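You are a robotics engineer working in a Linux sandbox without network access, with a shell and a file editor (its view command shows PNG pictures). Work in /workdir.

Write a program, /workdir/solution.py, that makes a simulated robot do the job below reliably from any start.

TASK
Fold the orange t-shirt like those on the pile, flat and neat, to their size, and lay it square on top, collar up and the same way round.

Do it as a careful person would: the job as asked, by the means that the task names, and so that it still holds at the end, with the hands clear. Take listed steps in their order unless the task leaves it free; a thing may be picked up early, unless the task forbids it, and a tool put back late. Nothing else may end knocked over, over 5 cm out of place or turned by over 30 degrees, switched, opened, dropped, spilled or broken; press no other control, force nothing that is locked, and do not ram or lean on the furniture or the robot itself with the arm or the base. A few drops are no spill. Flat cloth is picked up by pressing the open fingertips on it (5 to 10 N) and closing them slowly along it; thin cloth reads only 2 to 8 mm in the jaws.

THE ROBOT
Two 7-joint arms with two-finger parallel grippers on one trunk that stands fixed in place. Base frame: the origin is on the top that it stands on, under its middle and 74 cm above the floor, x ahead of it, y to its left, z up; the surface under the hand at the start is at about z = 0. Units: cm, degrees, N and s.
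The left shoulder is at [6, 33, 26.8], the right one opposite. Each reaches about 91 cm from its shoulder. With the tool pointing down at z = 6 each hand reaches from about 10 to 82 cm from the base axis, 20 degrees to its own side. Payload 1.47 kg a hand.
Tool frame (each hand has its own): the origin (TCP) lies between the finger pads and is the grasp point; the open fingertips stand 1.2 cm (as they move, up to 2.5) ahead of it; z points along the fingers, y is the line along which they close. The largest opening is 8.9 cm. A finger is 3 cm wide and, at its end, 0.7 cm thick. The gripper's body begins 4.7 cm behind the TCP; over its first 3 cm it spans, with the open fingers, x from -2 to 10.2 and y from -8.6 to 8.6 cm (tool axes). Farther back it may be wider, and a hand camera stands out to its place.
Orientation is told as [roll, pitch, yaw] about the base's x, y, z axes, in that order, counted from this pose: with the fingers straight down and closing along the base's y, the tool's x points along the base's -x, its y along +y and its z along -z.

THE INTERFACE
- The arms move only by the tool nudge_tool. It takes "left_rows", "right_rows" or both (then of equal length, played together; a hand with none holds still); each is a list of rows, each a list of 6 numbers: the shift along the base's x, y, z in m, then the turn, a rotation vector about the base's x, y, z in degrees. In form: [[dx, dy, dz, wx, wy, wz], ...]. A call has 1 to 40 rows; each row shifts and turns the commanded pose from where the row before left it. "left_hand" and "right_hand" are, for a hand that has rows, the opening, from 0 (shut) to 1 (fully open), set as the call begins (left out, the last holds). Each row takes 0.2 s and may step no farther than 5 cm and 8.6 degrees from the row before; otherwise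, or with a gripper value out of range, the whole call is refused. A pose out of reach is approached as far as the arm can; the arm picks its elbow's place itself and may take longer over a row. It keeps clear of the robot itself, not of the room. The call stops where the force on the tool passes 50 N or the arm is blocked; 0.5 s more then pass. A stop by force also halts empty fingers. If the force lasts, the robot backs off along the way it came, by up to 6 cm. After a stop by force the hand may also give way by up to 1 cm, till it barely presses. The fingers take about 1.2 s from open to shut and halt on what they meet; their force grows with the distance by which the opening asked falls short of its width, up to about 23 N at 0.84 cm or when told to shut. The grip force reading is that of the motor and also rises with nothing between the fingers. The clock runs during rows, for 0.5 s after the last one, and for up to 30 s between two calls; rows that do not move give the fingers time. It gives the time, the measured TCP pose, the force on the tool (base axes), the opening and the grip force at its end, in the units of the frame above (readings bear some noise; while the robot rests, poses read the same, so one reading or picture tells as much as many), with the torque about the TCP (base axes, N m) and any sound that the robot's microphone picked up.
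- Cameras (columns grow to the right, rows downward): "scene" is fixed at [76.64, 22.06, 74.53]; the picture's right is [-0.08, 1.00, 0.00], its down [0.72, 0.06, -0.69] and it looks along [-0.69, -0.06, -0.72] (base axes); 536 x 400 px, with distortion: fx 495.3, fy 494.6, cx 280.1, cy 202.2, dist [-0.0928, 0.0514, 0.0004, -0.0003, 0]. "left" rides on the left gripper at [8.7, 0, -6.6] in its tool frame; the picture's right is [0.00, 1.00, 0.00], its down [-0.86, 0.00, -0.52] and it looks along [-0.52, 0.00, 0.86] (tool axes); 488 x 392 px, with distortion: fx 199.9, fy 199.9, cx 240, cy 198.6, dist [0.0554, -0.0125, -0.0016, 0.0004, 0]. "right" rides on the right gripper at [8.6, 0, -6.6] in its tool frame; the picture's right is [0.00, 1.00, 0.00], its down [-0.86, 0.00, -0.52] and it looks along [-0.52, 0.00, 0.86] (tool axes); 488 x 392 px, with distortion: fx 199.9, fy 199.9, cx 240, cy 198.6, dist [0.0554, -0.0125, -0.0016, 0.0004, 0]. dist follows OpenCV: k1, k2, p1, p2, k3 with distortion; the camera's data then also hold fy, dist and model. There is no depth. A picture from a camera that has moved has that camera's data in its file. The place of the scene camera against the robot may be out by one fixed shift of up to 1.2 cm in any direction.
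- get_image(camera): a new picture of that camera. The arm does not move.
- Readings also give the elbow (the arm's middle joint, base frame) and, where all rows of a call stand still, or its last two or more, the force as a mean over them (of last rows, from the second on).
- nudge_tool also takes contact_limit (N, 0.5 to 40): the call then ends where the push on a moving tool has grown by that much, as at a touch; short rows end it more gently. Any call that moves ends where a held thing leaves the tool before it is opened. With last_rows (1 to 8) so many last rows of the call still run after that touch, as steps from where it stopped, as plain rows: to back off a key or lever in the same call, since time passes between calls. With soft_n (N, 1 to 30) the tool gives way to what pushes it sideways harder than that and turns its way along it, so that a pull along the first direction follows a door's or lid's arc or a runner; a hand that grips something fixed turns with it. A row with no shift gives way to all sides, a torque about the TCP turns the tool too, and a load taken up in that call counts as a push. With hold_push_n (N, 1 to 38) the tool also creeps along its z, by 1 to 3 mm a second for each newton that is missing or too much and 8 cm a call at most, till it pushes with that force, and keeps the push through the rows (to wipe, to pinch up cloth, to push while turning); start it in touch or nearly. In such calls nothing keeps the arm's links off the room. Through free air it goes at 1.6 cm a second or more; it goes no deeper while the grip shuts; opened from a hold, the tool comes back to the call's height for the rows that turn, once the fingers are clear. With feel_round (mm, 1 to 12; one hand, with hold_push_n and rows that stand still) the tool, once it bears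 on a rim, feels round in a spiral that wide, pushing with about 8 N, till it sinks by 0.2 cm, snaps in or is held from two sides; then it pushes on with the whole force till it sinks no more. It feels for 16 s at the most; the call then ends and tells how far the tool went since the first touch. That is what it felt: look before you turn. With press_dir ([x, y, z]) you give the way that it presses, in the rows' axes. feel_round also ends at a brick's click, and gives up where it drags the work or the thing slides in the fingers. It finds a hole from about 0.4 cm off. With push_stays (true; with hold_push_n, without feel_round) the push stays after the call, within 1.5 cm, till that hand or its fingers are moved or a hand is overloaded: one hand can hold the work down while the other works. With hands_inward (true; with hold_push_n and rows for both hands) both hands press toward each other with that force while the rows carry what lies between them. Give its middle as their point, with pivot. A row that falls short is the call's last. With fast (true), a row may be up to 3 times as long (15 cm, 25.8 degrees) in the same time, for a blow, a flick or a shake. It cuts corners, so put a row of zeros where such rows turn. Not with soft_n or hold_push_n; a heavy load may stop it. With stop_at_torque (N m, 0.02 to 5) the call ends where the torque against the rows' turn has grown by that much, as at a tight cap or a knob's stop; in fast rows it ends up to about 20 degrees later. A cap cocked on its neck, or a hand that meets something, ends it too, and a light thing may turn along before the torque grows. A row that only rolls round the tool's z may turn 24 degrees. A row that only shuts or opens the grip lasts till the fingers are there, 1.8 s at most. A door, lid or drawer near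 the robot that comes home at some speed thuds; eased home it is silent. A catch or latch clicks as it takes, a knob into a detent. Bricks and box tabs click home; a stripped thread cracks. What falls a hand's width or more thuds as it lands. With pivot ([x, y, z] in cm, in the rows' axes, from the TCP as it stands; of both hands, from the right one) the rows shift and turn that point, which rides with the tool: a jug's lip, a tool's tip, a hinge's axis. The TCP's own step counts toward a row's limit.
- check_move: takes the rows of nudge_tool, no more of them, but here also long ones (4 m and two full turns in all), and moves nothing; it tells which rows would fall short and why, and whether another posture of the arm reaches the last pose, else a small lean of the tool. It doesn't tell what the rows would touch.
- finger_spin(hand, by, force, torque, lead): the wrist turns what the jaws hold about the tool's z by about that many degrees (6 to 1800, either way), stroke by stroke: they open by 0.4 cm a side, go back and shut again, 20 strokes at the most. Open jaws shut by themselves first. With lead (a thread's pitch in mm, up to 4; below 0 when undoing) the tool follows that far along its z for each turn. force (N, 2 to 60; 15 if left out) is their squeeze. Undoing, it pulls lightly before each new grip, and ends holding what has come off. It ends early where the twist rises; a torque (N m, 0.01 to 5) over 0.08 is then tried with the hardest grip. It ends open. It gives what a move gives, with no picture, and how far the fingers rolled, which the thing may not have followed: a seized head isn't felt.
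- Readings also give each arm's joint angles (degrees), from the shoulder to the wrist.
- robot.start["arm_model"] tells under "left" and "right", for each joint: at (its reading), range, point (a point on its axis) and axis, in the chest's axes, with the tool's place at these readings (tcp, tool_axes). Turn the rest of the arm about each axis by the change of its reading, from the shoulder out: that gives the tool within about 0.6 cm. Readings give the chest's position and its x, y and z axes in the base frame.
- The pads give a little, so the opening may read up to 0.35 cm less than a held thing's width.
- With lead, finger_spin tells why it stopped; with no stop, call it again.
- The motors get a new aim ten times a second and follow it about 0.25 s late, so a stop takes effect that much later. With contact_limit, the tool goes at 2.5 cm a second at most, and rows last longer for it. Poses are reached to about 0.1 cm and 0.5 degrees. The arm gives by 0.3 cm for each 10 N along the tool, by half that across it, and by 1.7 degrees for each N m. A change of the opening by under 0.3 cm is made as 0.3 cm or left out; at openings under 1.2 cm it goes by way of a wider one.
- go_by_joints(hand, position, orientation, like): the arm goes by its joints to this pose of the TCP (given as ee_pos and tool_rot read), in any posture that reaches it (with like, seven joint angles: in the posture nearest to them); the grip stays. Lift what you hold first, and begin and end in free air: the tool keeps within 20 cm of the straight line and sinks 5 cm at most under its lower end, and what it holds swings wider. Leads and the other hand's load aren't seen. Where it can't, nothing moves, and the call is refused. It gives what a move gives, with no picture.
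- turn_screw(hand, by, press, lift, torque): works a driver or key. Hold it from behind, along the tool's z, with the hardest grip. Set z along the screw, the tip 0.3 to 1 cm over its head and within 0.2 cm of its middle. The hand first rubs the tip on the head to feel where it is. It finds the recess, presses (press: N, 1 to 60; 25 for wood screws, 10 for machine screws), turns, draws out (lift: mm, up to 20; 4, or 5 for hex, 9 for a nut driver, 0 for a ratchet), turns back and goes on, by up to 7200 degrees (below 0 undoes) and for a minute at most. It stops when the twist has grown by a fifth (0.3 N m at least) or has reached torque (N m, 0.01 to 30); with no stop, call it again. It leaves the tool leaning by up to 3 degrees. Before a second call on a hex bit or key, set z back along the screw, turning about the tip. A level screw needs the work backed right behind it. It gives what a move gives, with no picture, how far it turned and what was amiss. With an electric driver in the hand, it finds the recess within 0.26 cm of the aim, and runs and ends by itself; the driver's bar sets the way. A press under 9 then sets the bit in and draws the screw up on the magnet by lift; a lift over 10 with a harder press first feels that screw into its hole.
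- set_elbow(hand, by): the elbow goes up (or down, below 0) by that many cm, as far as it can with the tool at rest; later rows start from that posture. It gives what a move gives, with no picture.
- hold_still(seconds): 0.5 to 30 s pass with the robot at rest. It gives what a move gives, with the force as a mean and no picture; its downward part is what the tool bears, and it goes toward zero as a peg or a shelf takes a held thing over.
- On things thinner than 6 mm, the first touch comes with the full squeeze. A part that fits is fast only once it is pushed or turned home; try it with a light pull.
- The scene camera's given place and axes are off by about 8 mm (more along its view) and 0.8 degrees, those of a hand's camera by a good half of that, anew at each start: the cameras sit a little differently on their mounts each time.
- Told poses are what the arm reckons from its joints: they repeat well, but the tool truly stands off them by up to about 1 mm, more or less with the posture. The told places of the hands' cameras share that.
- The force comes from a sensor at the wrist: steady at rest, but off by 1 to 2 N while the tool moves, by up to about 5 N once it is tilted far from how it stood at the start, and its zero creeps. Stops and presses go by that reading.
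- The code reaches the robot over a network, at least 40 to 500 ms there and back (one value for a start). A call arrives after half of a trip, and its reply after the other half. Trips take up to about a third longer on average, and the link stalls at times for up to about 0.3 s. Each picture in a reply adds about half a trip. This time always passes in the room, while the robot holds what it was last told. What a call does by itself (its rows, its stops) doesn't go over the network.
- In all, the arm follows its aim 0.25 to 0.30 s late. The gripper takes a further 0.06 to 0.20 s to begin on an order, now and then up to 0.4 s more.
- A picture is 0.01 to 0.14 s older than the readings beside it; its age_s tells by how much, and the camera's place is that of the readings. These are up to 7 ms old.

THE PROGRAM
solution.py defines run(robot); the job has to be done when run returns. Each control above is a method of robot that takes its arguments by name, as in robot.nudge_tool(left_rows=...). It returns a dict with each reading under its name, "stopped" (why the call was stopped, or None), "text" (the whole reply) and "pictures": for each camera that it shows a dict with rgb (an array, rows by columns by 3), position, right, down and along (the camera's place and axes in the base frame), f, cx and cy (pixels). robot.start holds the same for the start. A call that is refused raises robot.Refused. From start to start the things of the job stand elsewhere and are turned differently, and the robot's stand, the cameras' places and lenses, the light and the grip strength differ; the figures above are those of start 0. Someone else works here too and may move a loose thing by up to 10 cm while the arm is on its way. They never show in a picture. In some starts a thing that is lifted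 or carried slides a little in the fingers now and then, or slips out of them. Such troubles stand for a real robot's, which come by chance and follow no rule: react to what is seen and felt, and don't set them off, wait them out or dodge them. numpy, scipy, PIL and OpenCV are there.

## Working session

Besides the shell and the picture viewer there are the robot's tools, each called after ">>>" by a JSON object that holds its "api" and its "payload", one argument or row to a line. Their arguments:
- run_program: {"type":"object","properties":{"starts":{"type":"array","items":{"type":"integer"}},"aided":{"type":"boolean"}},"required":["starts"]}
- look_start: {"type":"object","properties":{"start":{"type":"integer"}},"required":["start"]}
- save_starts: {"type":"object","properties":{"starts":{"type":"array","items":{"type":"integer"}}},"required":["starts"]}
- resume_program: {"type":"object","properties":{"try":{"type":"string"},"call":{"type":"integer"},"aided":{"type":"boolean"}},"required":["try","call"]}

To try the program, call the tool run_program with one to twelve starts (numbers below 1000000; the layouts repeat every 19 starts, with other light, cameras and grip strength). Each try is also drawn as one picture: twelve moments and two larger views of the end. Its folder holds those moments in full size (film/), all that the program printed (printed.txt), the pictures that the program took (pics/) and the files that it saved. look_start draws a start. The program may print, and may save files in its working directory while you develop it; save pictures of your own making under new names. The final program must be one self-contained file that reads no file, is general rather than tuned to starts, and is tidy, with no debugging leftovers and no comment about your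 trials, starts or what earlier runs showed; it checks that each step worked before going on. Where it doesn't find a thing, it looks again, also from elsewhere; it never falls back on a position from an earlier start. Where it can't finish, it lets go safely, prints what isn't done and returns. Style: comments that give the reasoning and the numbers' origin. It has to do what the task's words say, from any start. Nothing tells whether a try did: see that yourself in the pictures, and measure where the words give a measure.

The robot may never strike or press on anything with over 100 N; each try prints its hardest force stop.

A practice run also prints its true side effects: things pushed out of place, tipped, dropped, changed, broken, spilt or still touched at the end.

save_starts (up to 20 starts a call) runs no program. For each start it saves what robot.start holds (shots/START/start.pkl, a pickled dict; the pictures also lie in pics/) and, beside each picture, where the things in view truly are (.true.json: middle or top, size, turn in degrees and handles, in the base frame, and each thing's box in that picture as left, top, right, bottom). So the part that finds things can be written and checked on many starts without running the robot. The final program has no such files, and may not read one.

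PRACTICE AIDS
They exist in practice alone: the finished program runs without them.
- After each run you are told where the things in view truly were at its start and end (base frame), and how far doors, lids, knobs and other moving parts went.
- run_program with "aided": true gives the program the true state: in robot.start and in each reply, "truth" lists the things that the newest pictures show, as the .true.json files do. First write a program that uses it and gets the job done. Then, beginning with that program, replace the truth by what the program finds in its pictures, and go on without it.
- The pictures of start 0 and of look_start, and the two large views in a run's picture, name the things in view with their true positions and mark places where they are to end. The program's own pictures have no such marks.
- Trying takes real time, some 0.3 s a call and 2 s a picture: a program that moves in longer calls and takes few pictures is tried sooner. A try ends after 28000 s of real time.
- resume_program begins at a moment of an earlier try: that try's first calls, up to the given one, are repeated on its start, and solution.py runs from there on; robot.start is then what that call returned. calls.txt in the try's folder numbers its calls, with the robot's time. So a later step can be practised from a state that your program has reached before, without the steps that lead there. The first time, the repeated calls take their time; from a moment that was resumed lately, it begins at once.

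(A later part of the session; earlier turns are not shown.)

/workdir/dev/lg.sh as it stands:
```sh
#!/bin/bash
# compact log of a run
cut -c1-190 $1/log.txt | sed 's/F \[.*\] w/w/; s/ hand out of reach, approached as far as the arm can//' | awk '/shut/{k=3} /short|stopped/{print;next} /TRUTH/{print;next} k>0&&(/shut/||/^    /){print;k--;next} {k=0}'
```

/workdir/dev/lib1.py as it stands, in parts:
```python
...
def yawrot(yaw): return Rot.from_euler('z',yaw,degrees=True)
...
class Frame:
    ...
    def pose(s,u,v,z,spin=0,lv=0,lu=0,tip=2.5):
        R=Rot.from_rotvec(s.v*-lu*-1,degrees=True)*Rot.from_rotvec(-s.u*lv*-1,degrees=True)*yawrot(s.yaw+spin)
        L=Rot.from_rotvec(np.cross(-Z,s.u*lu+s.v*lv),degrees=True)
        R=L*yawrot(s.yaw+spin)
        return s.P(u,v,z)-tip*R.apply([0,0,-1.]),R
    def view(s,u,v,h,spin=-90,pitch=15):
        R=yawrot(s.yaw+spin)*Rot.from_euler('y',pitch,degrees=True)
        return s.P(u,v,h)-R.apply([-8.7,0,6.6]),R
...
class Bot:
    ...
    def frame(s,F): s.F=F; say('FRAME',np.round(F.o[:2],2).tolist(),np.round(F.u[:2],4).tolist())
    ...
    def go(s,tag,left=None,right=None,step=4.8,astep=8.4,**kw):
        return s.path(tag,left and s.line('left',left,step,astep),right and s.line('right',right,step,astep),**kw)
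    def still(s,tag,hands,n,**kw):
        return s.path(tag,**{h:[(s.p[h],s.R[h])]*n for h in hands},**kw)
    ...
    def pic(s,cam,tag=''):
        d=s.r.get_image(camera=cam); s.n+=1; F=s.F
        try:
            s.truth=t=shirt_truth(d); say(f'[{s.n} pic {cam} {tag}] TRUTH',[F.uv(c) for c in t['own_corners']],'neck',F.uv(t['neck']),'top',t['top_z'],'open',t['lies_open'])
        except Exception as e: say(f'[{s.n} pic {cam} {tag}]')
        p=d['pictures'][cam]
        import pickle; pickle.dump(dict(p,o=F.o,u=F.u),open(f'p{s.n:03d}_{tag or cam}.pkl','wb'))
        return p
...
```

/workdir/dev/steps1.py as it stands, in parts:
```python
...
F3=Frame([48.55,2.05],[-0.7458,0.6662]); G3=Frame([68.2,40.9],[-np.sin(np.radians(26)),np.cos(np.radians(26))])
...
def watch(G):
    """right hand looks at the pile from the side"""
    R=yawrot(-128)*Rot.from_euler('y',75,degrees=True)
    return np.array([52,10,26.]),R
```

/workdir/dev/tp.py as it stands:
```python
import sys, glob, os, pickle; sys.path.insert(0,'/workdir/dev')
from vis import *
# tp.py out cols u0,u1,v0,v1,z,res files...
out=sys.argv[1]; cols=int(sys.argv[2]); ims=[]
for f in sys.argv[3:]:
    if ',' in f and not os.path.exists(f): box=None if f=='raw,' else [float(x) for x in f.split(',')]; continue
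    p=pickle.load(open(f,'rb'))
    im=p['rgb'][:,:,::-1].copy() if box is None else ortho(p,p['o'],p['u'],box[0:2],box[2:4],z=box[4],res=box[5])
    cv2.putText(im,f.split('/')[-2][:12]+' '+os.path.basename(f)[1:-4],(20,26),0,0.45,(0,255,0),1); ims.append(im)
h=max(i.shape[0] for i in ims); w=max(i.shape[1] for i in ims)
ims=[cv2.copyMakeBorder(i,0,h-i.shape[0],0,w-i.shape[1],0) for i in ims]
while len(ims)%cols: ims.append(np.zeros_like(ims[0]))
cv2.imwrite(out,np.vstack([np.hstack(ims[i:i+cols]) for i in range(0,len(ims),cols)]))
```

```bash
cd /workdir; R=$(ls -d runs/* | tail -1); echo $R; dev/lg.sh $R; python3 dev/tp.py tmp/a.png 4 raw, $(ls $R/p*.pkl | grep -v top) -16,16,-16,16,7.5,0.08 $R/p*top.pkl
```

```text
runs/009_start3
[4 shut] t=88.7 real=31 
    l [7.3, 2.7, 3.2] [0, 0, 48] w 0.36 g 24.9 q [20, 17, 10, 131, -5, 30, -95]
[5 pic left pinch] TRUTH [[24.7, 4.4, 0.7], [24.3, -2.1, 0.6], [14.4, 8.2, 1.7], [15.5, -0.3, 1.1]] neck [23.7, 2.4, 0.2] top 3.6 open 0.27
[7 pic scene turned] TRUTH [[22.8, 0.5, 0.7], [16.9, -2.7, 0.6], [20.5, 11.0, 1.7], [13.7, 5.5, 1.1]] neck [20.5, 0.2, 0.2] top 3.8 open 0.27
[10 pic right climb] TRUTH [[20.7, 22.9, 0.6], [14.5, 20.9, 0.6], [21.0, 32.5, 3.4], [13.1, 29.1, 2.0]] neck [18.4, 23.1, 0.2] top 11.1 open 0.23
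[11 pic left climb] TRUTH [[20.7, 22.9, 0.6], [14.5, 20.9, 0.6], [21.0, 32.5, 3.4], [13.1, 29.1, 2.0]] neck [18.4, 23.1, 0.2] top 11.1 open 0.23
[13 pic right laid] TRUTH [[17.6, 35.1, 4.8], [9.3, 31.6, 6.1], [16.5, 43.9, 7.5], [8.7, 39.9, 7.1]] neck [13.7, 34.1, 4.2] top 9.9 open 0.27
[14 pic left laid] TRUTH [[17.6, 35.1, 4.8], [9.3, 31.6, 6.1], [16.5, 43.9, 7.5], [8.7, 39.9, 7.1]] neck [13.7, 34.1, 4.2] top 9.9 open 0.27
[16 away] t=107.9 real=119  left: row 2 (row 2: the arm is stretched; short by 0.3 cm and 0.0 degrees)
[17 look] t=109.1 real=121  left: row 2 (row 2: the arm is stretched; short by 1.4 cm and 8.0 degrees)
[18 pic left top] TRUTH [[3.1, -8.8, 4.7], [-5.7, -9.0, 6.0], [5.5, -0.4, 7.4], [-3.1, -1.1, 7.0]] neck [-0.7, -8.4, 4.2] top 10.1 open 0.27
[19 pic right end] TRUTH [[3.1, -8.8, 4.7], [-5.7, -9.0, 6.0], [5.5, -0.4, 7.4], [-3.1, -1.1, 7.0]] neck [-0.7, -8.4, 4.2] top 10.1 open 0.27
```

View /workdir/tmp/a.png

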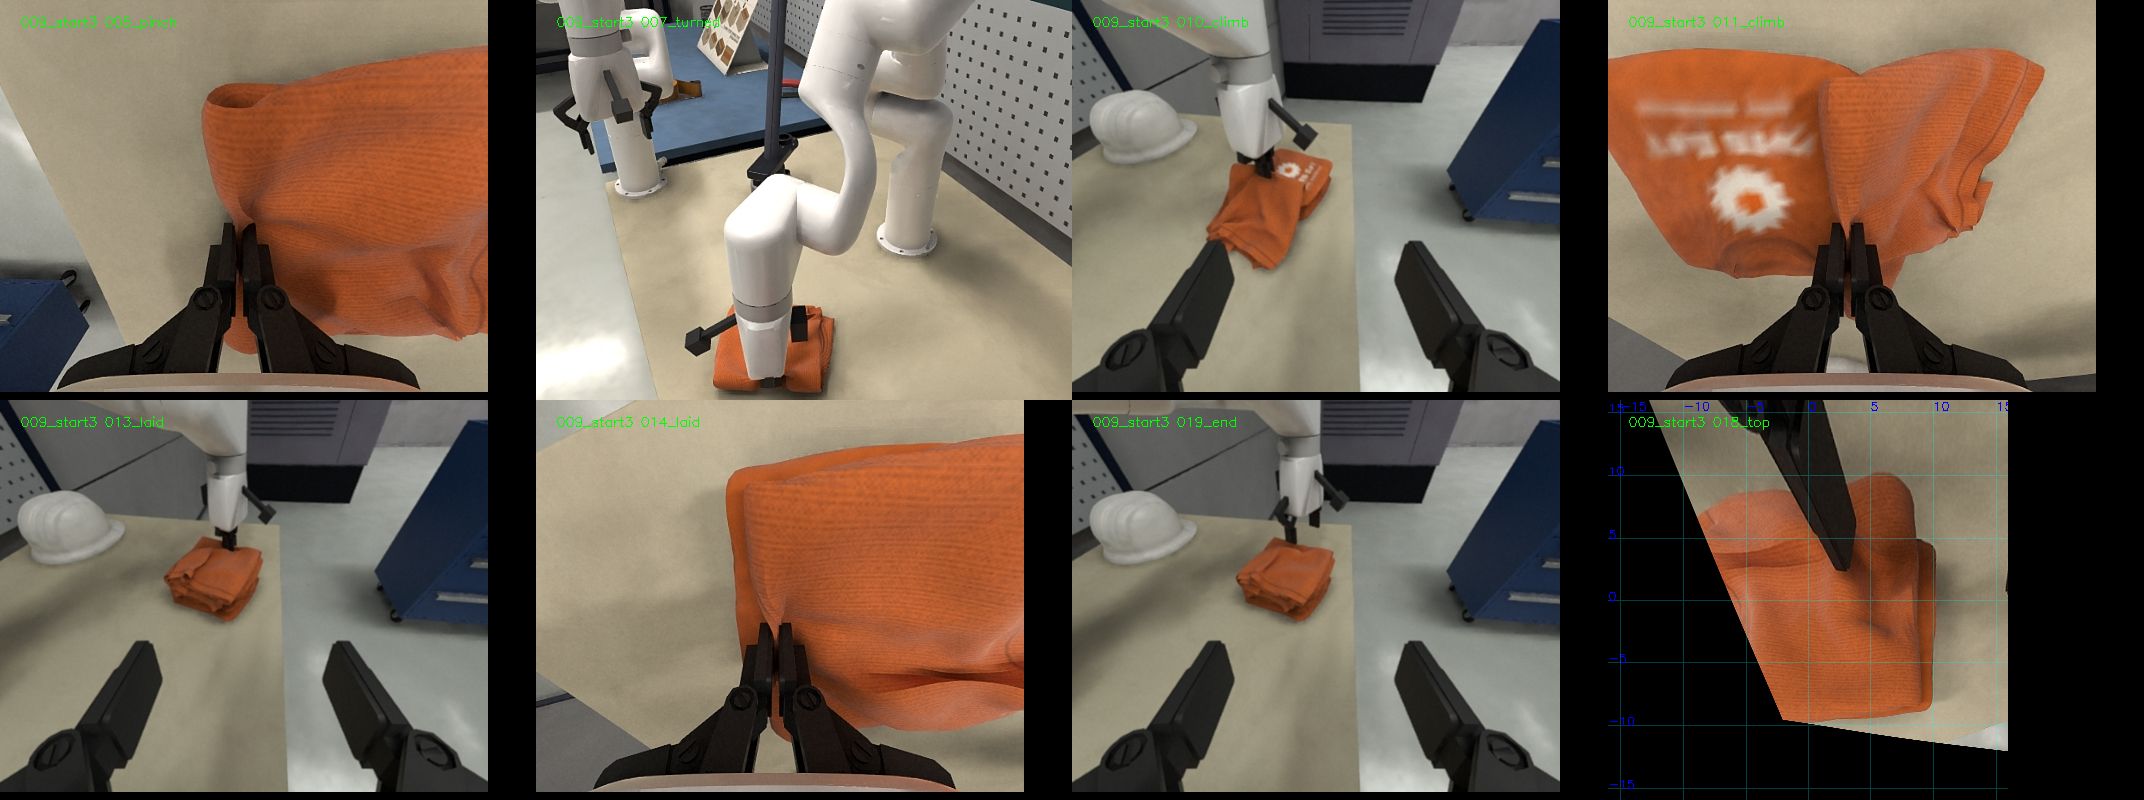

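```bash
cd /workdir; cat > dev/e8.py <<'EOF'
def main(robot):
    b=Bot(robot); F=F3; G=G3; b.frame(F)
    v0=2.6; sp=-270; u0=7.4
    b.go('lift',left=[F.pose(u0+1,v0,4,sp),F.pose(u0+7,v0,14,sp),F.pose(u0+12,v0,23,sp)],right=[([45,-18,22],yawrot(-100)*Rot.from_euler('y',75,degrees=True))],step=1.6)
    b.pic('scene','hang'); b.pic('left','hang');b.pic('right','hang')
    b.go('turn',left=[F.pose(20,12,24,-190),G.pose(15,-3,24,-100),G.pose(14,0,22.5,-90)],step=2.5,astep=7)
    b.go('w',right=[watch(G)])
    b.frame(G)
    b.pic('right','over')
    b.go('lay',left=[G.pose(7,0,22,-90),G.pose(0,0,17,-90)],step=1.5)
    b.pic('right','mid');b.pic('left','mid')
    b.go('lay',left=[G.pose(-6,0,11,-90),G.pose(-8.6,0,7.6,-90)],step=1.5)
    b.pic('left','laid')
    b.still('open',['left'],2,grip={'left':5})
    b.go('away',left=[(b.p['left']-G.u*1+Z*1,None),(b.p['left']+Z*8,None)],step=1.5)
    b.go('look',left=[G.view(0,0,32,-90,10)],grip={'left':8.9})
    b.pic('left','top'); b.pic('right','end')
EOF
cat dev/lib1.py dev/steps1.py dev/e8.py > solution.py
```

```text
(no output)
```

>>> {"api": "resume_program", "payload": {
  "try": "runs/009_start3",
  "call": 35,
  "aided": true
}}

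```text
start 3: the program ran to its end; ended at 116 s after 17 calls; force stops 0; side effects: none; picture: runs/010_start3/film.png
truly, at the start (base frame, cm): orange t-shirt middle [33.3, 15.7, 0.2], its own corners (two of the hem, then the upper outer ends) [[58.6, 13.3, 0.2], [38.5, -9.2, 0.3], [10.4, 5.3, 0.3], [41.2, 39.6, 0.3]], the middle of its top edge [19.9, 27.8, 0.2], 100% lying open; folded orange t-shirt middle [68.2, 40.9, 5.1], turned 26.0 degrees; folded orange t-shirt middle [68.3, 41.4, 3.0], turned 27.0 degrees; folded orange t-shirt middle [68.1, 40.5, 1.0], turned 25.0 degrees; hard hat middle [46.7, 87.7, 7.0], turned 125.0 degrees
truly, at the end (base frame, cm): orange t-shirt middle [68.3, 40.3, 7.7], its own corners (two of the hem, then the upper outer ends) [[57.3, 46.0, 6.3], [72.1, 53.9, 5.2], [62.3, 38.7, 8.4], [69.9, 43.8, 7.1]], the middle of its top edge [65.2, 49.1, 7.7], 29% lying open; folded orange t-shirt middle [68.2, 40.9, 5.1], turned 26.0 degrees; folded orange t-shirt middle [68.3, 41.4, 3.0], turned 27.0 degrees; folded orange t-shirt middle [68.1, 40.5, 1.0], turned 25.0 degrees
```

```bash
cd /workdir; R=$(ls -d runs/* | tail -1); echo $R; dev/lg.sh $R | uniq -f4; python3 dev/tp.py tmp/a.png 3 raw, $(ls $R/p*.pkl | grep -v top) -16,16,-16,16,7.5,0.08 $R/p*top.pkl
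```

```text
runs/010_start3
[2 pic scene hang] TRUTH [[21.9, 7.3, 3.7], [19.4, -3.1, 4.3], [18.8, 7.7, 13.3], [20.0, -0.5, 12.5]] neck [20.6, 1.9, 4.5] top 24.2 open 0.12
[3 pic left hang] TRUTH [[21.9, 7.5, 3.7], [19.4, -3.2, 4.3], [18.6, 7.7, 13.3], [20.1, -0.6, 12.5]] neck [20.6, 1.9, 4.5] top 24.2 open 0.11
[4 pic right hang] TRUTH [[22.2, 7.4, 3.7], [19.8, -3.3, 4.3], [18.8, 7.8, 13.2], [20.2, -0.6, 12.5]] neck [20.9, 1.8, 4.6] top 24.1 open 0.12
[7 pic right over] TRUTH [[12.0, -5.7, 3.0], [14.8, 5.3, 1.6], [15.5, -4.9, 12.1], [13.8, 2.5, 11.3]] neck [12.3, 0.3, 4.5] top 23.9 open 0.12
[9 pic right mid] TRUTH [[11.5, -6.5, 3.5], [11.2, 7.4, 1.2], [6.5, -5.5, 9.3], [6.7, 3.3, 8.8]] neck [12.7, 1.1, 5.3] top 18.5 open 0.18
[12 pic left laid] TRUTH [[9.3, -7.6, 6.6], [9.9, 9.2, 5.0], [0.4, -6.3, 8.5], [1.7, 2.8, 7.1]] neck [8.4, 0.9, 8.0] top 11.2 open 0.28
[16 pic left top] TRUTH [[9.4, -7.6, 6.3], [10.0, 9.2, 5.2], [0.6, -6.3, 8.4], [1.9, 2.8, 7.1]] neck [8.7, 0.9, 7.7] top 10.3 open 0.29
```

View /workdir/tmp/a.png

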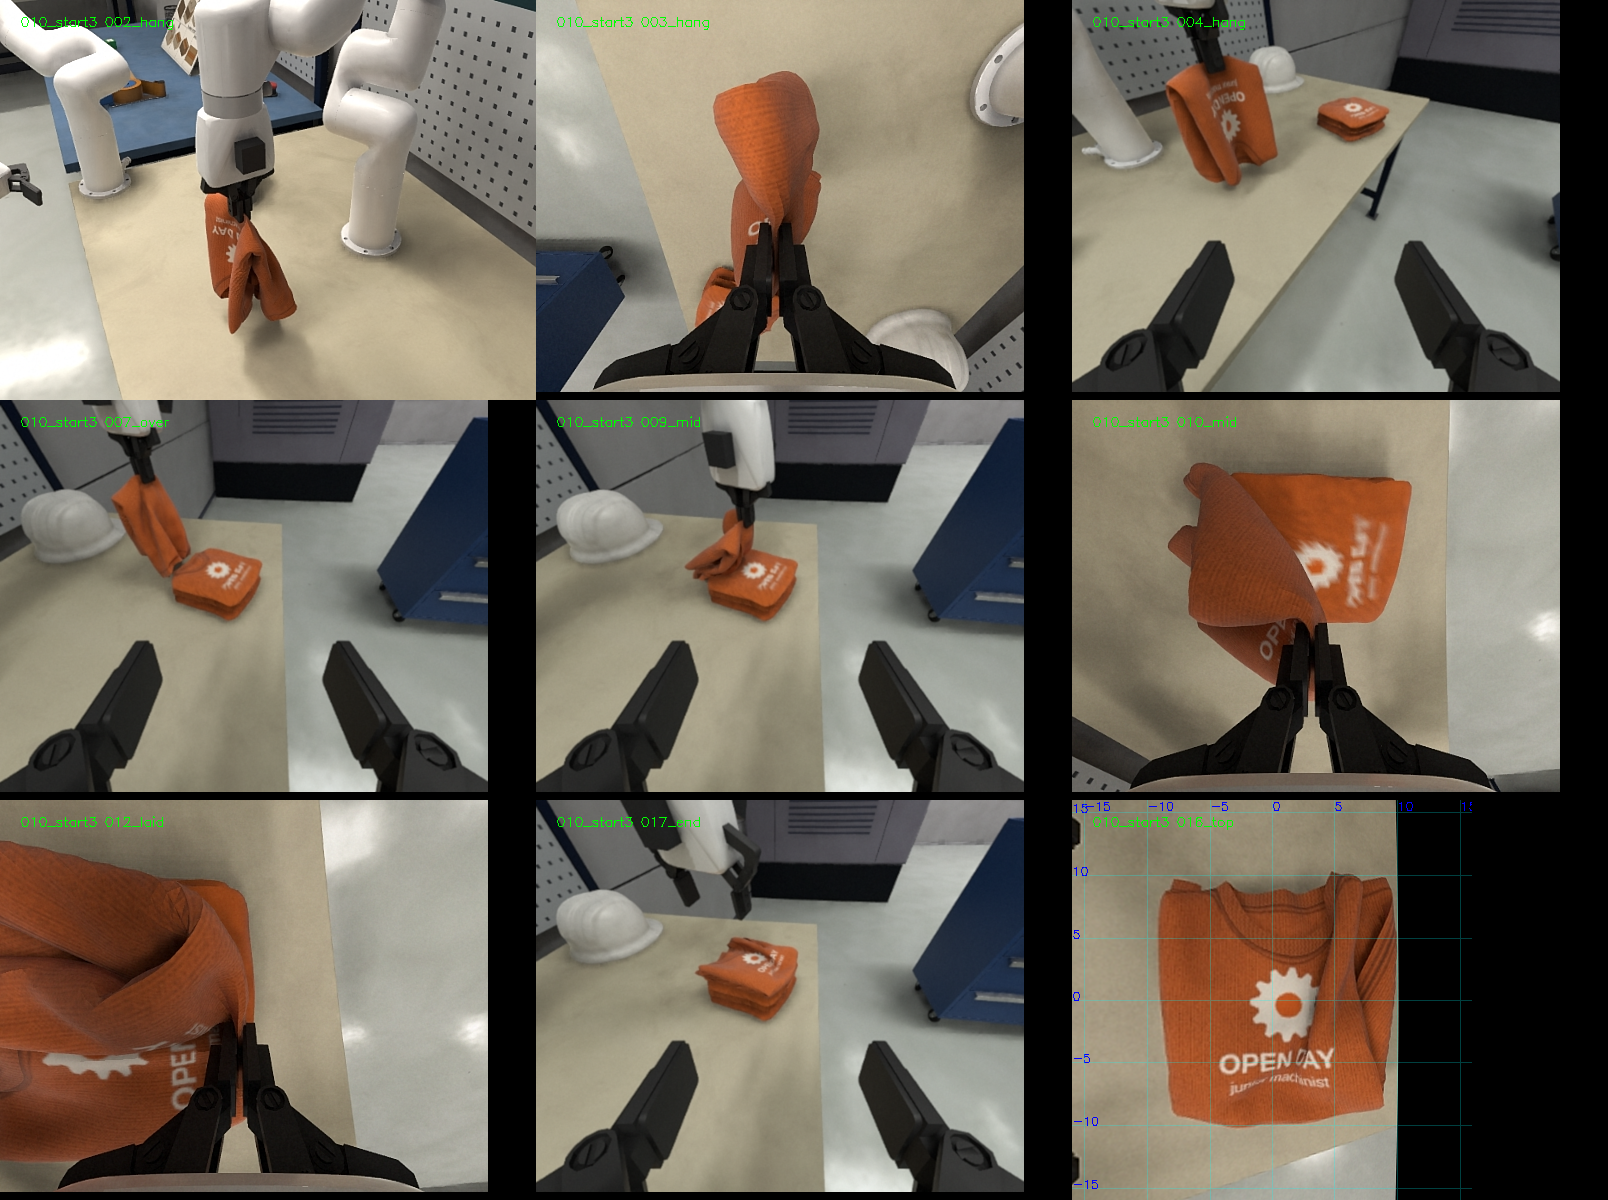

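```bash
cd /workdir; ls; ls dev runs; cat dev/lib1.py
```

```text
dev
pics
runs
shots
solution.py
start0
tmp
dev:
e1.py
e2.py
e3.py
e4.py
e5.py
e6.py
e7.py
e8.py
kin.py
lg.sh
lib0.py
lib1.py
mont.py
steps1.py
tops.py
tp.py
vis.py

runs:
002_start1
003_start0
004_start0
004_start3
005_start3
006_start3
007_start0
007_start1
007_start2
007_start3
008_start3
009_start3
010_start3
import time
import numpy as np, cv2
from scipy.spatial.transform import Rotation as Rot
LOG=open('log.txt','w')
def say(*a): print(*a,file=LOG,flush=True)
def rot_of(rpy): return Rot.from_euler('xyz', rpy, degrees=True)
def yawrot(yaw): return Rot.from_euler('z',yaw,degrees=True)
H=('left','right'); Z=np.array([0,0,1.])
def things(d):
    t=d['truth']; return t['things'] if isinstance(t,dict) else t
def shirt_truth(d): return [x for x in things(d) if x['name']=='orange t-shirt'][0]
class Frame:
    def __init__(s,o,u):
        s.o=np.array([o[0],o[1],0.]); s.u=np.array([u[0],u[1],0.]); s.u/=np.linalg.norm(s.u); s.v=np.array([s.u[1],-s.u[0],0.])
        s.yaw=np.degrees(np.arctan2(s.v[1],s.v[0]))-90
    def P(s,u,v,z): return s.o+u*s.u+v*s.v+z*Z
    def uv(s,p): d=np.array(p)-s.o; return np.round([d@s.u,d@s.v,d[2]],1).tolist()
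    def pose(s,u,v,z,spin=0,lv=0,lu=0,tip=2.5):
        R=Rot.from_rotvec(s.v*-lu*-1,degrees=True)*Rot.from_rotvec(-s.u*lv*-1,degrees=True)*yawrot(s.yaw+spin)
        L=Rot.from_rotvec(np.cross(-Z,s.u*lu+s.v*lv),degrees=True)
        R=L*yawrot(s.yaw+spin)
        return s.P(u,v,z)-tip*R.apply([0,0,-1.]),R
    def view(s,u,v,h,spin=-90,pitch=15):
        R=yawrot(s.yaw+spin)*Rot.from_euler('y',pitch,degrees=True)
        return s.P(u,v,h)-R.apply([-8.7,0,6.6]),R
def frame_of(d):
    c=np.array(shirt_truth(d)['own_corners']); v=c[0]-c[1]
    return Frame((c[0]+c[1])/2,[-v[1],v[0]])
def pile_of(d):
    t=max([x for x in things(d) if x['name'].startswith('folded')],key=lambda x:x['centre'][2]); y=np.radians(t['yaw'])
    return Frame(t['centre'],[-np.sin(y),np.cos(y)])
class Stop(Exception): pass
class Bot:
    def __init__(s, robot):
        s.r=robot; s.last=robot.start; s.n=0; s.t0=time.time(); s.sync(); s.F=None
    def frame(s,F): s.F=F; say('FRAME',np.round(F.o[:2],2).tolist(),np.round(F.u[:2],4).tolist())
    def sync(s):
        s.p={h:np.array(s.last[h+'_ee_pos'],float) for h in H}
        s.R={h:rot_of(s.last[h+'_tool_rot']) for h in H}
    def log(s,tag,hands=H):
        d=s.last
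        say(f"[{s.n} {tag}] t={d['time_s']} real={time.time()-s.t0:.0f}", d.get('stopped') or '', *[l for l in d['text'].split('\n') if 'reach' in l or 'short' in l or 'sound' in l or 'heard' in l])
        for h in hands:
            say('   ',h[0],s.F.uv(d[h+'_ee_pos']),[int(round(q)) for q in d[h+'_tool_rot']],'F',d[h+'_force'],'w',d[h+'_width'],'g',d[h+'_grasp_force'],'q',[int(q) for q in d[h+'_joint angles']])
    def path(s, tag, left=None, right=None, grip={}, **kw):
        P={'left':left,'right':right}; rows={}
        for h in H:
            if P[h] is None: continue
            p,R=s.p[h],s.R[h]; rr=[]
            for q,Q in P[h]:
                q=np.array(q,float)
                rr.append([float(x) for x in np.r_[(q-p)/100,(Q*R.inv()).as_rotvec(degrees=True)]]); p,R=q,Q
            rows[h]=rr
        n=max(len(r) for r in rows.values())
        for h in rows: rows[h]+= [[0.]*6]*(n-len(rows[h]))
        for i in range(0,n,40):
            a={h+'_rows':rows[h][i:i+40] for h in rows}
            a.update({h+'_hand':min(1.0,grip[h]/8.9) for h in grip})
            s.last=s.r.nudge_tool(**a,**kw); s.n+=1
            if s.last['stopped']: break
        s.sync(); s.log(tag,list(rows))
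        if s.last['stopped'] and 'contact_limit' not in kw: raise Stop(s.last['stopped'])
        return s.last
    def line(s,h,way,step=4.0,astep=8.0):
        p,R=s.p[h],s.R[h]; out=[]
        for q,Q in way:
            q=np.array(q,float); Q=R if Q is None else Q
            rv=(Q*R.inv()).as_rotvec(degrees=True)
            m=max(1,int(np.ceil(max(np.linalg.norm(q-p)/step,np.linalg.norm(rv)/astep))))
            for i in range(1,m+1): out.append((p+(q-p)*i/m,Rot.from_rotvec(rv*i/m,degrees=True)*R))
            p,R=q,Q
        return out
    def go(s,tag,left=None,right=None,step=4.8,astep=8.4,**kw):
        return s.path(tag,left and s.line('left',left,step,astep),right and s.line('right',right,step,astep),**kw)
    def still(s,tag,hands,n,**kw):
        return s.path(tag,**{h:[(s.p[h],s.R[h])]*n for h in hands},**kw)
    def up(s,h,z): return (np.r_[s.p[h][:2],max(z,s.p[h][2])],None)
    def pic(s,cam,tag=''):
        d=s.r.get_image(camera=cam); s.n+=1; F=s.F
        try:
            s.truth=t=shirt_truth(d); say(f'[{s.n} pic {cam} {tag}] TRUTH',[F.uv(c) for c in t['own_corners']],'neck',F.uv(t['neck']),'top',t['top_z'],'open',t['lies_open'])
        except Exception as e: say(f'[{s.n} pic {cam} {tag}]')
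        p=d['pictures'][cam]
        import pickle; pickle.dump(dict(p,o=F.o,u=F.u),open(f'p{s.n:03d}_{tag or cam}.pkl','wb'))
        return p
    def pinch(s,hands,n=5,f=6):
        s.still('press',hands,n,hold_push_n=f)
        s.still('shut',hands,2,hold_push_n=f,grip={h:0 for h in hands})
def run(robot):
    try: main(robot)
    except Stop as e: print('STOP',e)
```

```bash
cd /workdir; cat dev/steps1.py; echo ------; cat dev/e5.py; echo ------; cat dev/e8.py; echo -----; cat dev/e7.py
```

```text
def park(F): return F.pose(22,34,20,-180)
def look(b,F,u,v,h,tag):
    b.go('look',left=[b.up('left',9),F.pose(18,22,14,-180),park(F)],right=[b.up('right',12),F.view(u,v,h)],grip={'right':8.9})
    return b.pic('right',tag)
def side(b,F,sg,w=2.8,lean=0,zs=0.8,sweep=5,c=0,hgt=0.7,toe=0,su=29.0,sv=23.0):
    """c: v of the shirt's middle line"""
    hv=15+0.4-w/2; sv=sv+0.3-w/2; hu=2.0
    L=lambda v,z,lv=0,lu=0,k=1:F.pose(su,c+sg*v,z,-180+sg*toe*k,sg*lv,lu)
    Rr=lambda v,z,lv=0:F.pose(hu,c+sg*v,z,-180,sg*lv)
    via=[F.pose(16,c,12,-180)] if sg<0 else []
    b.go('above',left=via+[L(sv,7),L(sv,0.8)],right=[Rr(hv,10),Rr(hv,0.8)],grip={'left':w,'right':w})
    b.pinch(H)
    fv=9.3+(w/2-0.2)
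    def arc(P,v0,t,h,**k):
        d=v0-fv
        return P(fv+d*np.cos(np.pi*t),0.3+0.8*t+h*d*np.sin(np.pi*t),lean*t,**k)
    T=np.linspace(0,1,15)[1:]
    b.path('fold',left=[arc(L,sv,t,hgt,lu=22*np.sin(np.pi*t),k=1-2*t) for t in T],right=[arc(Rr,hv,t,0.9) for t in T])
    b.pic('left','held')
    b.still('open',H,1,grip={'left':2.6,'right':2.6})
    le,re=2*fv-sv,2*fv-hv
    zz=zs+abs(np.sin(np.radians(lean)))*2.0
    b.go('sweep',left=[L(le-0.5,zz+0.2,lean,k=-1),L(le-sweep,zz+0.2,lean,k=-1),L(le-sweep-1,3,lean,k=-1)],right=[Rr(re-0.5,zz,lean),Rr(re-sweep,zz,lean),Rr(re-sweep-1,3,lean)],step=1.3)
def half(b,F,c,w=2.8,toe=35,pull=13,zs=1.2,sweep=4,hu=0):
    def P(h,u,z,out=0,lu=0):
        sg=1 if h=='left' else -1
        return F.pose(u,c+sg*(7.0+out),z,-sg*(90-toe),0,lu)
    u0=hu-0.4+w/2
    b.go('above',left=[F.pose(8,c+14,12,-110),P('left',u0,6),P('left',u0,1.2)],right=[F.pose(4,c-14,16,-20),P('right',u0,6),P('right',u0,1.2)],grip={'left':w,'right':w})
    b.pinch(H,6)
    b.go('pull',**{h:[P(h,u0-1,1.0),P(h,u0-pull,1.0)] for h in H},step=2)
    b.pic('scene','pulled')
    uf=F.uv(b.truth['neck'])[0]+1.3-20.2; us=u0-pull; d=uf-us
    T=np.linspace(0,1,21)[1:]
    b.path('fold',**{h:[P(h,uf-(d-0.4*t)*np.cos(np.pi*t),1.0+0.6*t+0.8*d*np.sin(np.pi*t)) for t in T] for h in H})
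    b.pic('scene','held')
    b.still('open',H,1,grip={'left':2.6,'right':2.6})
    e=uf+d-0.4
    b.go('sweep',**{h:[P(h,e+0.5,zs),P(h,e+sweep,zs,1),P(h,e+sweep,4,1.5),P(h,e-3,10,5)] for h in H},step=1.3)
F3=Frame([48.55,2.05],[-0.7458,0.6662]); G3=Frame([68.2,40.9],[-np.sin(np.radians(26)),np.cos(np.radians(26))])
def heading_pose(p,head,z,spin,lean=0):
    """grip at p, the packet trailing; head: direction of travel in degrees"""
    a=np.radians(head); K=Frame(p,[-np.cos(a),-np.sin(a)])
    return K.pose(0,0,z,spin,0,lean)
def watch(G):
    """right hand looks at the pile from the side"""
    R=yawrot(-128)*Rot.from_euler('y',75,degrees=True)
    return np.array([52,10,26.]),R
------
def main(robot):
    b=Bot(robot); F=frame_of(robot.start); b.frame(F)
    key=round(robot.start['left_ee_pos'][0])
    V={38:dict(),44:dict(w=2.2,zs=0.6),37:dict(lean=25),43:dict(toe=-25,su=28.2,sv=22.6)}[key]
    b.go('turn',left=[F.pose(20,28,22,-90),F.pose(22,26,16,-180)],right=[F.pose(5,-5,25,-90),F.pose(2,5,16,-180)])
    side(b,F,1,**V)
    look(b,F,19,0,42,'top1')
    c=F.uv(b.truth['neck'])[1]
    side(b,F,-1,c=c,**V)
    look(b,F,19,0,42,'top2')
    c=F.uv(b.truth['neck'])[1]
    half(b,F,c)
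    look(b,F,15,0,32,'top3')
------
def main(robot):
    b=Bot(robot); F=F3; G=G3; b.frame(F)
    v0=2.6; sp=-270; u0=7.4
    b.go('lift',left=[F.pose(u0+1,v0,4,sp),F.pose(u0+7,v0,14,sp),F.pose(u0+12,v0,23,sp)],right=[([45,-18,22],yawrot(-100)*Rot.from_euler('y',75,degrees=True))],step=1.6)
    b.pic('scene','hang'); b.pic('left','hang');b.pic('right','hang')
    b.go('turn',left=[F.pose(20,12,24,-190),G.pose(15,-3,24,-100),G.pose(14,0,22.5,-90)],step=2.5,astep=7)
    b.go('w',right=[watch(G)])
    b.frame(G)
    b.pic('right','over')
    b.go('lay',left=[G.pose(7,0,22,-90),G.pose(0,0,17,-90)],step=1.5)
    b.pic('right','mid');b.pic('left','mid')
    b.go('lay',left=[G.pose(-6,0,11,-90),G.pose(-8.6,0,7.6,-90)],step=1.5)
    b.pic('left','laid')
    b.still('open',['left'],2,grip={'left':5})
    b.go('away',left=[(b.p['left']-G.u*1+Z*1,None),(b.p['left']+Z*8,None)],step=1.5)
    b.go('look',left=[G.view(0,0,32,-90,10)],grip={'left':8.9})
    b.pic('left','top'); b.pic('right','end')
-----
def main(robot):
    b=Bot(robot); F=F3; G=G3; b.frame(F)
    w=3.6; uf=6.2; v0=2.6; sp=-270; u0=uf-0.5+w/2
    b.go('clear',right=[([30,-14,28],yawrot(-128))],left=[F.pose(14,15,18,sp)])
    b.go('above',left=[F.pose(u0,v0,8,sp),F.pose(u0,v0,2.2,sp)],grip={'left':w})
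    b.pinch(['left'],8,8)
    b.pic('left','pinch')
    C=F.P(u0+7,v0,0); h0=F.yaw; h1=26
    pts=[]
    for h in np.linspace(h0,h1,14):
        a=np.radians(h); pts.append(heading_pose(C+7*np.array([np.cos(a),np.sin(a),0])+(h-h0)/(h1-h0)*5*F.v,h,2.5,sp))
    b.go('turn',left=pts,step=1.5)
    b.pic('scene','turned')
    b.go('drag',left=[heading_pose(G.P(0,-16,0),40,3,sp),heading_pose(G.P(0,-12,0),30,9,sp),heading_pose(G.P(0,-7,0),h1,9.5,sp)],step=1.6)
    b.go('w',right=[watch(G)])
    b.pic('right','climb'); b.pic('left','climb')
    b.go('drag',left=[heading_pose(G.P(0,-2,0),h1,8,sp),heading_pose(G.P(0,8,0),h1,7.2,sp)],step=1.5)
    b.pic('right','laid'); b.pic('left','laid')
    b.still('open',['left'],2,grip={'left':5})
    b.go('away',left=[(b.p['left']+G.v*2+Z*1,None),(b.p['left']+G.v*2+Z*8,None)],step=1.5)
    b.frame(G)
    b.go('look',left=[G.view(0,0,34,-270-90+26-26,25)] if 0 else [G.view(0,0,34,-270,10)],grip={'left':8.9})
    b.pic('left','top'); b.pic('right','end')
```

```bash
cd /workdir; cat dev/vis.py; echo ------; cat dev/tp.py; echo -----; cat dev/mont.py; echo ----; cat dev/lg.sh; echo ----; cat dev/kin.py; cat shots/3/pics/*scene*.true.json | head -80
```

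```text
import json, numpy as np, cv2
def load(f):
    p=json.load(open(f[:-4]+'.json')); p={k:(np.array(v,float) if isinstance(v,list) else v) for k,v in p.items()}
    p['rgb']=cv2.imread(f)[:,:,::-1].copy(); return p
def project(pic,P):
    d=P-pic['position']; z=d@pic['along']; zz=np.maximum(z,1e-3); x=d@pic['right']/zz; y=d@pic['down']/zz
    k1,k2,p1,p2,k3=pic['dist']; r2=x*x+y*y; s=1+k1*r2+k2*r2**2+k3*r2**3
    xd=x*s+2*p1*x*y+p2*(r2+2*x*x); yd=y*s+p1*(r2+2*y*y)+2*p2*x*y
    uv=np.stack([pic['f']*xd+pic['cx'],pic['fy']*yd+pic['cy']],-1); uv[(z<1)|(r2>3)]=-99
    return uv
def ortho(pic,o,u,ur,vr,z=0.3,res=0.1,grid=True):
    """rows: u decreasing; cols: v increasing"""
    u=np.array([u[0],u[1],0.]); u/=np.linalg.norm(u); v=np.array([u[1],-u[0],0]); 
    U,V=np.meshgrid(np.arange(ur[1],ur[0],-res),np.arange(vr[0],vr[1],res),indexing='ij')
    P=np.array([o[0],o[1],z])+U[...,None]*u+V[...,None]*v
    uv=project(pic,P).astype(np.float32)
    im=cv2.remap(pic['rgb'][:,:,::-1],uv[...,0],uv[...,1],cv2.INTER_CUBIC)
    if grid:
        g=im.copy()
        for a in range(int(np.ceil(ur[0]/5))*5,int(ur[1])+1,5):
            r=int(round((ur[1]-a)/res)); cv2.line(g,(0,r),(g.shape[1],r),(255,255,0),1); cv2.putText(im,str(a),(0,r),0,0.4,(255,0,0),1);cv2.putText(g,str(a),(0,r),0,0.4,(255,0,0),1)
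        for a in range(int(np.ceil(vr[0]/5))*5,int(vr[1])+1,5):
            c=int(round((a-vr[0])/res)); cv2.line(g,(c,0),(c,g.shape[0]),(255,255,0),1); cv2.putText(im,str(a),(c,10),0,0.4,(255,0,0),1);cv2.putText(g,str(a),(c,10),0,0.4,(255,0,0),1)
        im=cv2.addWeighted(im,0.75,g,0.25,0)
    return im
------
import sys, glob, os, pickle; sys.path.insert(0,'/workdir/dev')
from vis import *
# tp.py out cols u0,u1,v0,v1,z,res files...
out=sys.argv[1]; cols=int(sys.argv[2]); ims=[]
for f in sys.argv[3:]:
    if ',' in f and not os.path.exists(f): box=None if f=='raw,' else [float(x) for x in f.split(',')]; continue
    p=pickle.load(open(f,'rb'))
    im=p['rgb'][:,:,::-1].copy() if box is None else ortho(p,p['o'],p['u'],box[0:2],box[2:4],z=box[4],res=box[5])
    cv2.putText(im,f.split('/')[-2][:12]+' '+os.path.basename(f)[1:-4],(20,26),0,0.45,(0,255,0),1); ims.append(im)
h=max(i.shape[0] for i in ims); w=max(i.shape[1] for i in ims)
ims=[cv2.copyMakeBorder(i,0,h-i.shape[0],0,w-i.shape[1],0) for i in ims]
while len(ims)%cols: ims.append(np.zeros_like(ims[0]))
cv2.imwrite(out,np.vstack([np.hstack(ims[i:i+cols]) for i in range(0,len(ims),cols)]))
-----
import sys, cv2, numpy as np, glob, os
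out=sys.argv[1]; cols=int(sys.argv[2]); sc=float(sys.argv[3]); fs=sys.argv[4:]
ims=[]
for f in fs:
    im=cv2.imread(f); im=cv2.resize(im,None,fx=sc,fy=sc,interpolation=cv2.INTER_AREA if sc<1 else cv2.INTER_CUBIC)
    cv2.putText(im,os.path.basename(f)[:-4],(3,14),0,0.5,(0,255,0),1); ims.append(im)
h=max(i.shape[0] for i in ims); w=max(i.shape[1] for i in ims)
ims=[cv2.copyMakeBorder(i,0,h-i.shape[0],0,w-i.shape[1],0) for i in ims]
while len(ims)%cols: ims.append(np.zeros_like(ims[0]))
cv2.imwrite(out,np.vstack([np.hstack(ims[i:i+cols]) for i in range(0,len(ims),cols)]))
----
#!/bin/bash
# compact log of a run
cut -c1-190 $1/log.txt | sed 's/F \[.*\] w/w/; s/ hand out of reach, approached as far as the arm can//' | awk '/shut/{k=3} /short|stopped/{print;next} /TRUTH/{print;next} k>0&&(/shut/||/^    /){print;k--;next} {k=0}'
----
import pickle, numpy as np
from scipy.spatial.transform import Rotation as Rot
from scipy.optimize import least_squares
D=pickle.load(open('/workdir/shots/0/start.pkl','rb')); M=D['arm_model']; CH=np.array([0,0,26.81])
DOWN=np.array([[-1.,0,0],[0,1,0],[0,0,-1]])
def fk(h,q):
    m=M[h]; R=np.eye(3); t=np.zeros(3); pts=[]
    for i in range(7):
        p=np.array(m['point'][i]); a=np.array(m['axis'][i]); a=a/np.linalg.norm(a)
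        pts.append(R@p+t+CH)
        r=Rot.from_rotvec(a*np.radians(q[i]-m['at'][i])).as_matrix()
        t=R@(p-r@p)+t; R=R@r
    return R@np.array(m['tcp'])+t+CH, R@np.array(m['tool_axes']).T, np.array(pts)
def ik(h,p,Rm,q0):
    lo,hi=np.array(M[h]['range']).T; q0=np.clip(q0,lo+1e-3,hi-1e-3)
    def f(q):
        a,B,_=fk(h,q); return np.r_[a-p,Rot.from_matrix(B@(Rm@DOWN).T).as_rotvec(degrees=True)*0.5,(q-q0)*0.001]
    r=least_squares(f,q0,bounds=(lo,hi)); return r.x,np.linalg.norm(r.fun[:6])
if __name__=='__main__':
    print(fk('left',[-13.2, -4.0, 8.3, 162.4, 1.6, 21.6, 131.7])[0], fk('right',[45.8, 50.5, -0.1, 75.7, 0.4, 53.9, -92.6])[0])
    for z in (3,10,20,30):
        print('z',z)
        for r in (12,15,18,20,22,25,30,60,65,70,72,74,76,78):
            q,e=ik('left',np.array([6+r,33,z]),Rot.from_euler('z',-90,degrees=True).as_matrix(),np.array([0,0,0,140,0,40,90.]))
            print(r,np.round(q),round(e,2))
{"time_s": 0.0, "things": [{"name": "orange t-shirt", "centre": [33.3, 15.7, 0.2], "corners": [[58.6, 13.3, 0.2], [41.2, 39.6, 0.3], [10.4, 5.3, 0.3], [38.5, -9.2, 0.3]], "top_z": 0.8, "own_corners": [[58.6, 13.3, 0.2], [38.5, -9.2, 0.3], [10.4, 5.3, 0.3], [41.2, 39.6, 0.3]], "lies_open": 1.0, "neck": [19.9, 27.8, 0.2], "box": [109, 224, 371, 413]}, {"name": "folded orange t-shirt", "centre": [68.2, 40.9, 5.1], "size": [18.0, 19.9, 2.0], "yaw": 26.0, "tilt": 0, "foot_top_z": [4.1, 6.1]}, {"name": "folded orange t-shirt", "centre": [68.3, 41.4, 3.0], "size": [18.0, 19.9, 2.0], "yaw": 27.0, "tilt": 0, "foot_top_z": [1.8, 4.3]}, {"name": "folded orange t-shirt", "centre": [68.1, 40.5, 1.0], "size": [18.0, 19.9, 2.0], "yaw": 25.0, "tilt": 0, "foot_top_z": [-0.2, 2.2]}, {"name": "hard hat", "centre": [46.7, 87.7, 7.0], "size": [22.5, 28.6, 14.0], "yaw": 125.0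, "tilt": 0, "foot_top_z": [0.0, 14.1]}]}
```

View /workdir/start0/pics/000_scene.png

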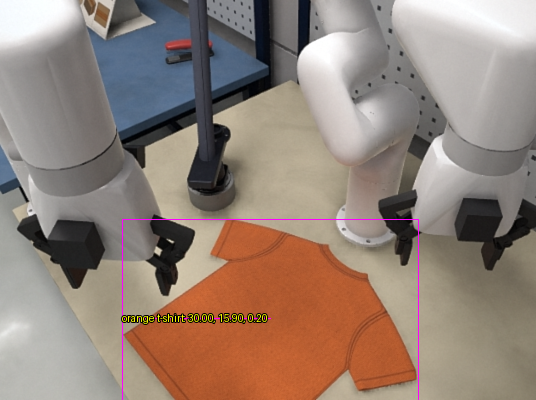

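```bash
cd /workdir; ls runs/007_start3 runs/010_start3 runs/009_start3; for s in 0 1 2 3; do ls runs/007_start$s/*.pkl; done; cat runs/007_start3/calls.txt | cut -c1-150; ls tmp
```

```text
runs/007_start3:
calls.txt
film
film.png
log.txt
p006_held.pkl
p010_top1.pkl
p015_held.pkl
p019_top2.pkl
p024_pulled.pkl
p026_held.pkl
p030_top3.pkl
pics
printed.txt
solution.py

runs/009_start3:
calls.txt
film
film.png
log.txt
p005_pinch.pkl
p007_turned.pkl
p010_climb.pkl
p011_climb.pkl
p013_laid.pkl
p014_laid.pkl
p018_top.pkl
p019_end.pkl
pics
printed.txt
solution.py

runs/010_start3:
calls.txt
film
film.png
log.txt
p002_hang.pkl
p003_hang.pkl
p004_hang.pkl
p007_over.pkl
p009_mid.pkl
p010_mid.pkl
p012_laid.pkl
p016_top.pkl
p017_end.pkl
pics
printed.txt
solution.py
runs/007_start0/p006_held.pkl
runs/007_start0/p010_top1.pkl
runs/007_start0/p015_held.pkl
runs/007_start0/p019_top2.pkl
runs/007_start0/p024_pulled.pkl
runs/007_start0/p026_held.pkl
runs/007_start0/p030_top3.pkl
runs/007_start2/p006_held.pkl
runs/007_start2/p010_top1.pkl
runs/007_start2/p015_held.pkl
runs/007_start2/p019_top2.pkl
runs/007_start2/p024_pulled.pkl
runs/007_start2/p026_held.pkl
runs/007_start2/p030_top3.pkl
runs/007_start3/p006_held.pkl
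runs/007_start3/p010_top1.pkl
runs/007_start3/p015_held.pkl
runs/007_start3/p019_top2.pkl
runs/007_start3/p024_pulled.pkl
runs/007_start3/p026_held.pkl
runs/007_start3/p030_top3.pkl
1 6.1 s nudge_tool
2 8.4 s nudge_tool
3 10.2 s nudge_tool
4 12.8 s nudge_tool
5 16.3 s nudge_tool
6 16.5 s get_image
7 17.9 s nudge_tool
8 20.2 s nudge_tool
9 23.7 s nudge_tool
10 23.9 s get_image
11 28.0 s nudge_tool
12 30.3 s nudge_tool
13 36.3 s nudge_tool
14 39.8 s nudge_tool
15 40.0 s get_image
16 41.5 s nudge_tool
17 43.6 s nudge_tool
18 47.1 s nudge_tool
19 47.3 s get_image
20 52.0 s nudge_tool
21 54.0 s nudge_tool
22 59.9 s nudge_tool
23 62.2 s nudge_tool
24 62.4 s get_image
25 67.3 s nudge_tool
26 67.5 s get_image
27 69.2 s nudge_tool
28 73.0 s nudge_tool
29 78.6 s nudge_tool
30 78.8 s get_image
a.png
b.png
m0.png
m12.png
m16.png
m4.png
m8.pngls: cannot access 'runs/007_start1/*.pkl': No such file or directory
```

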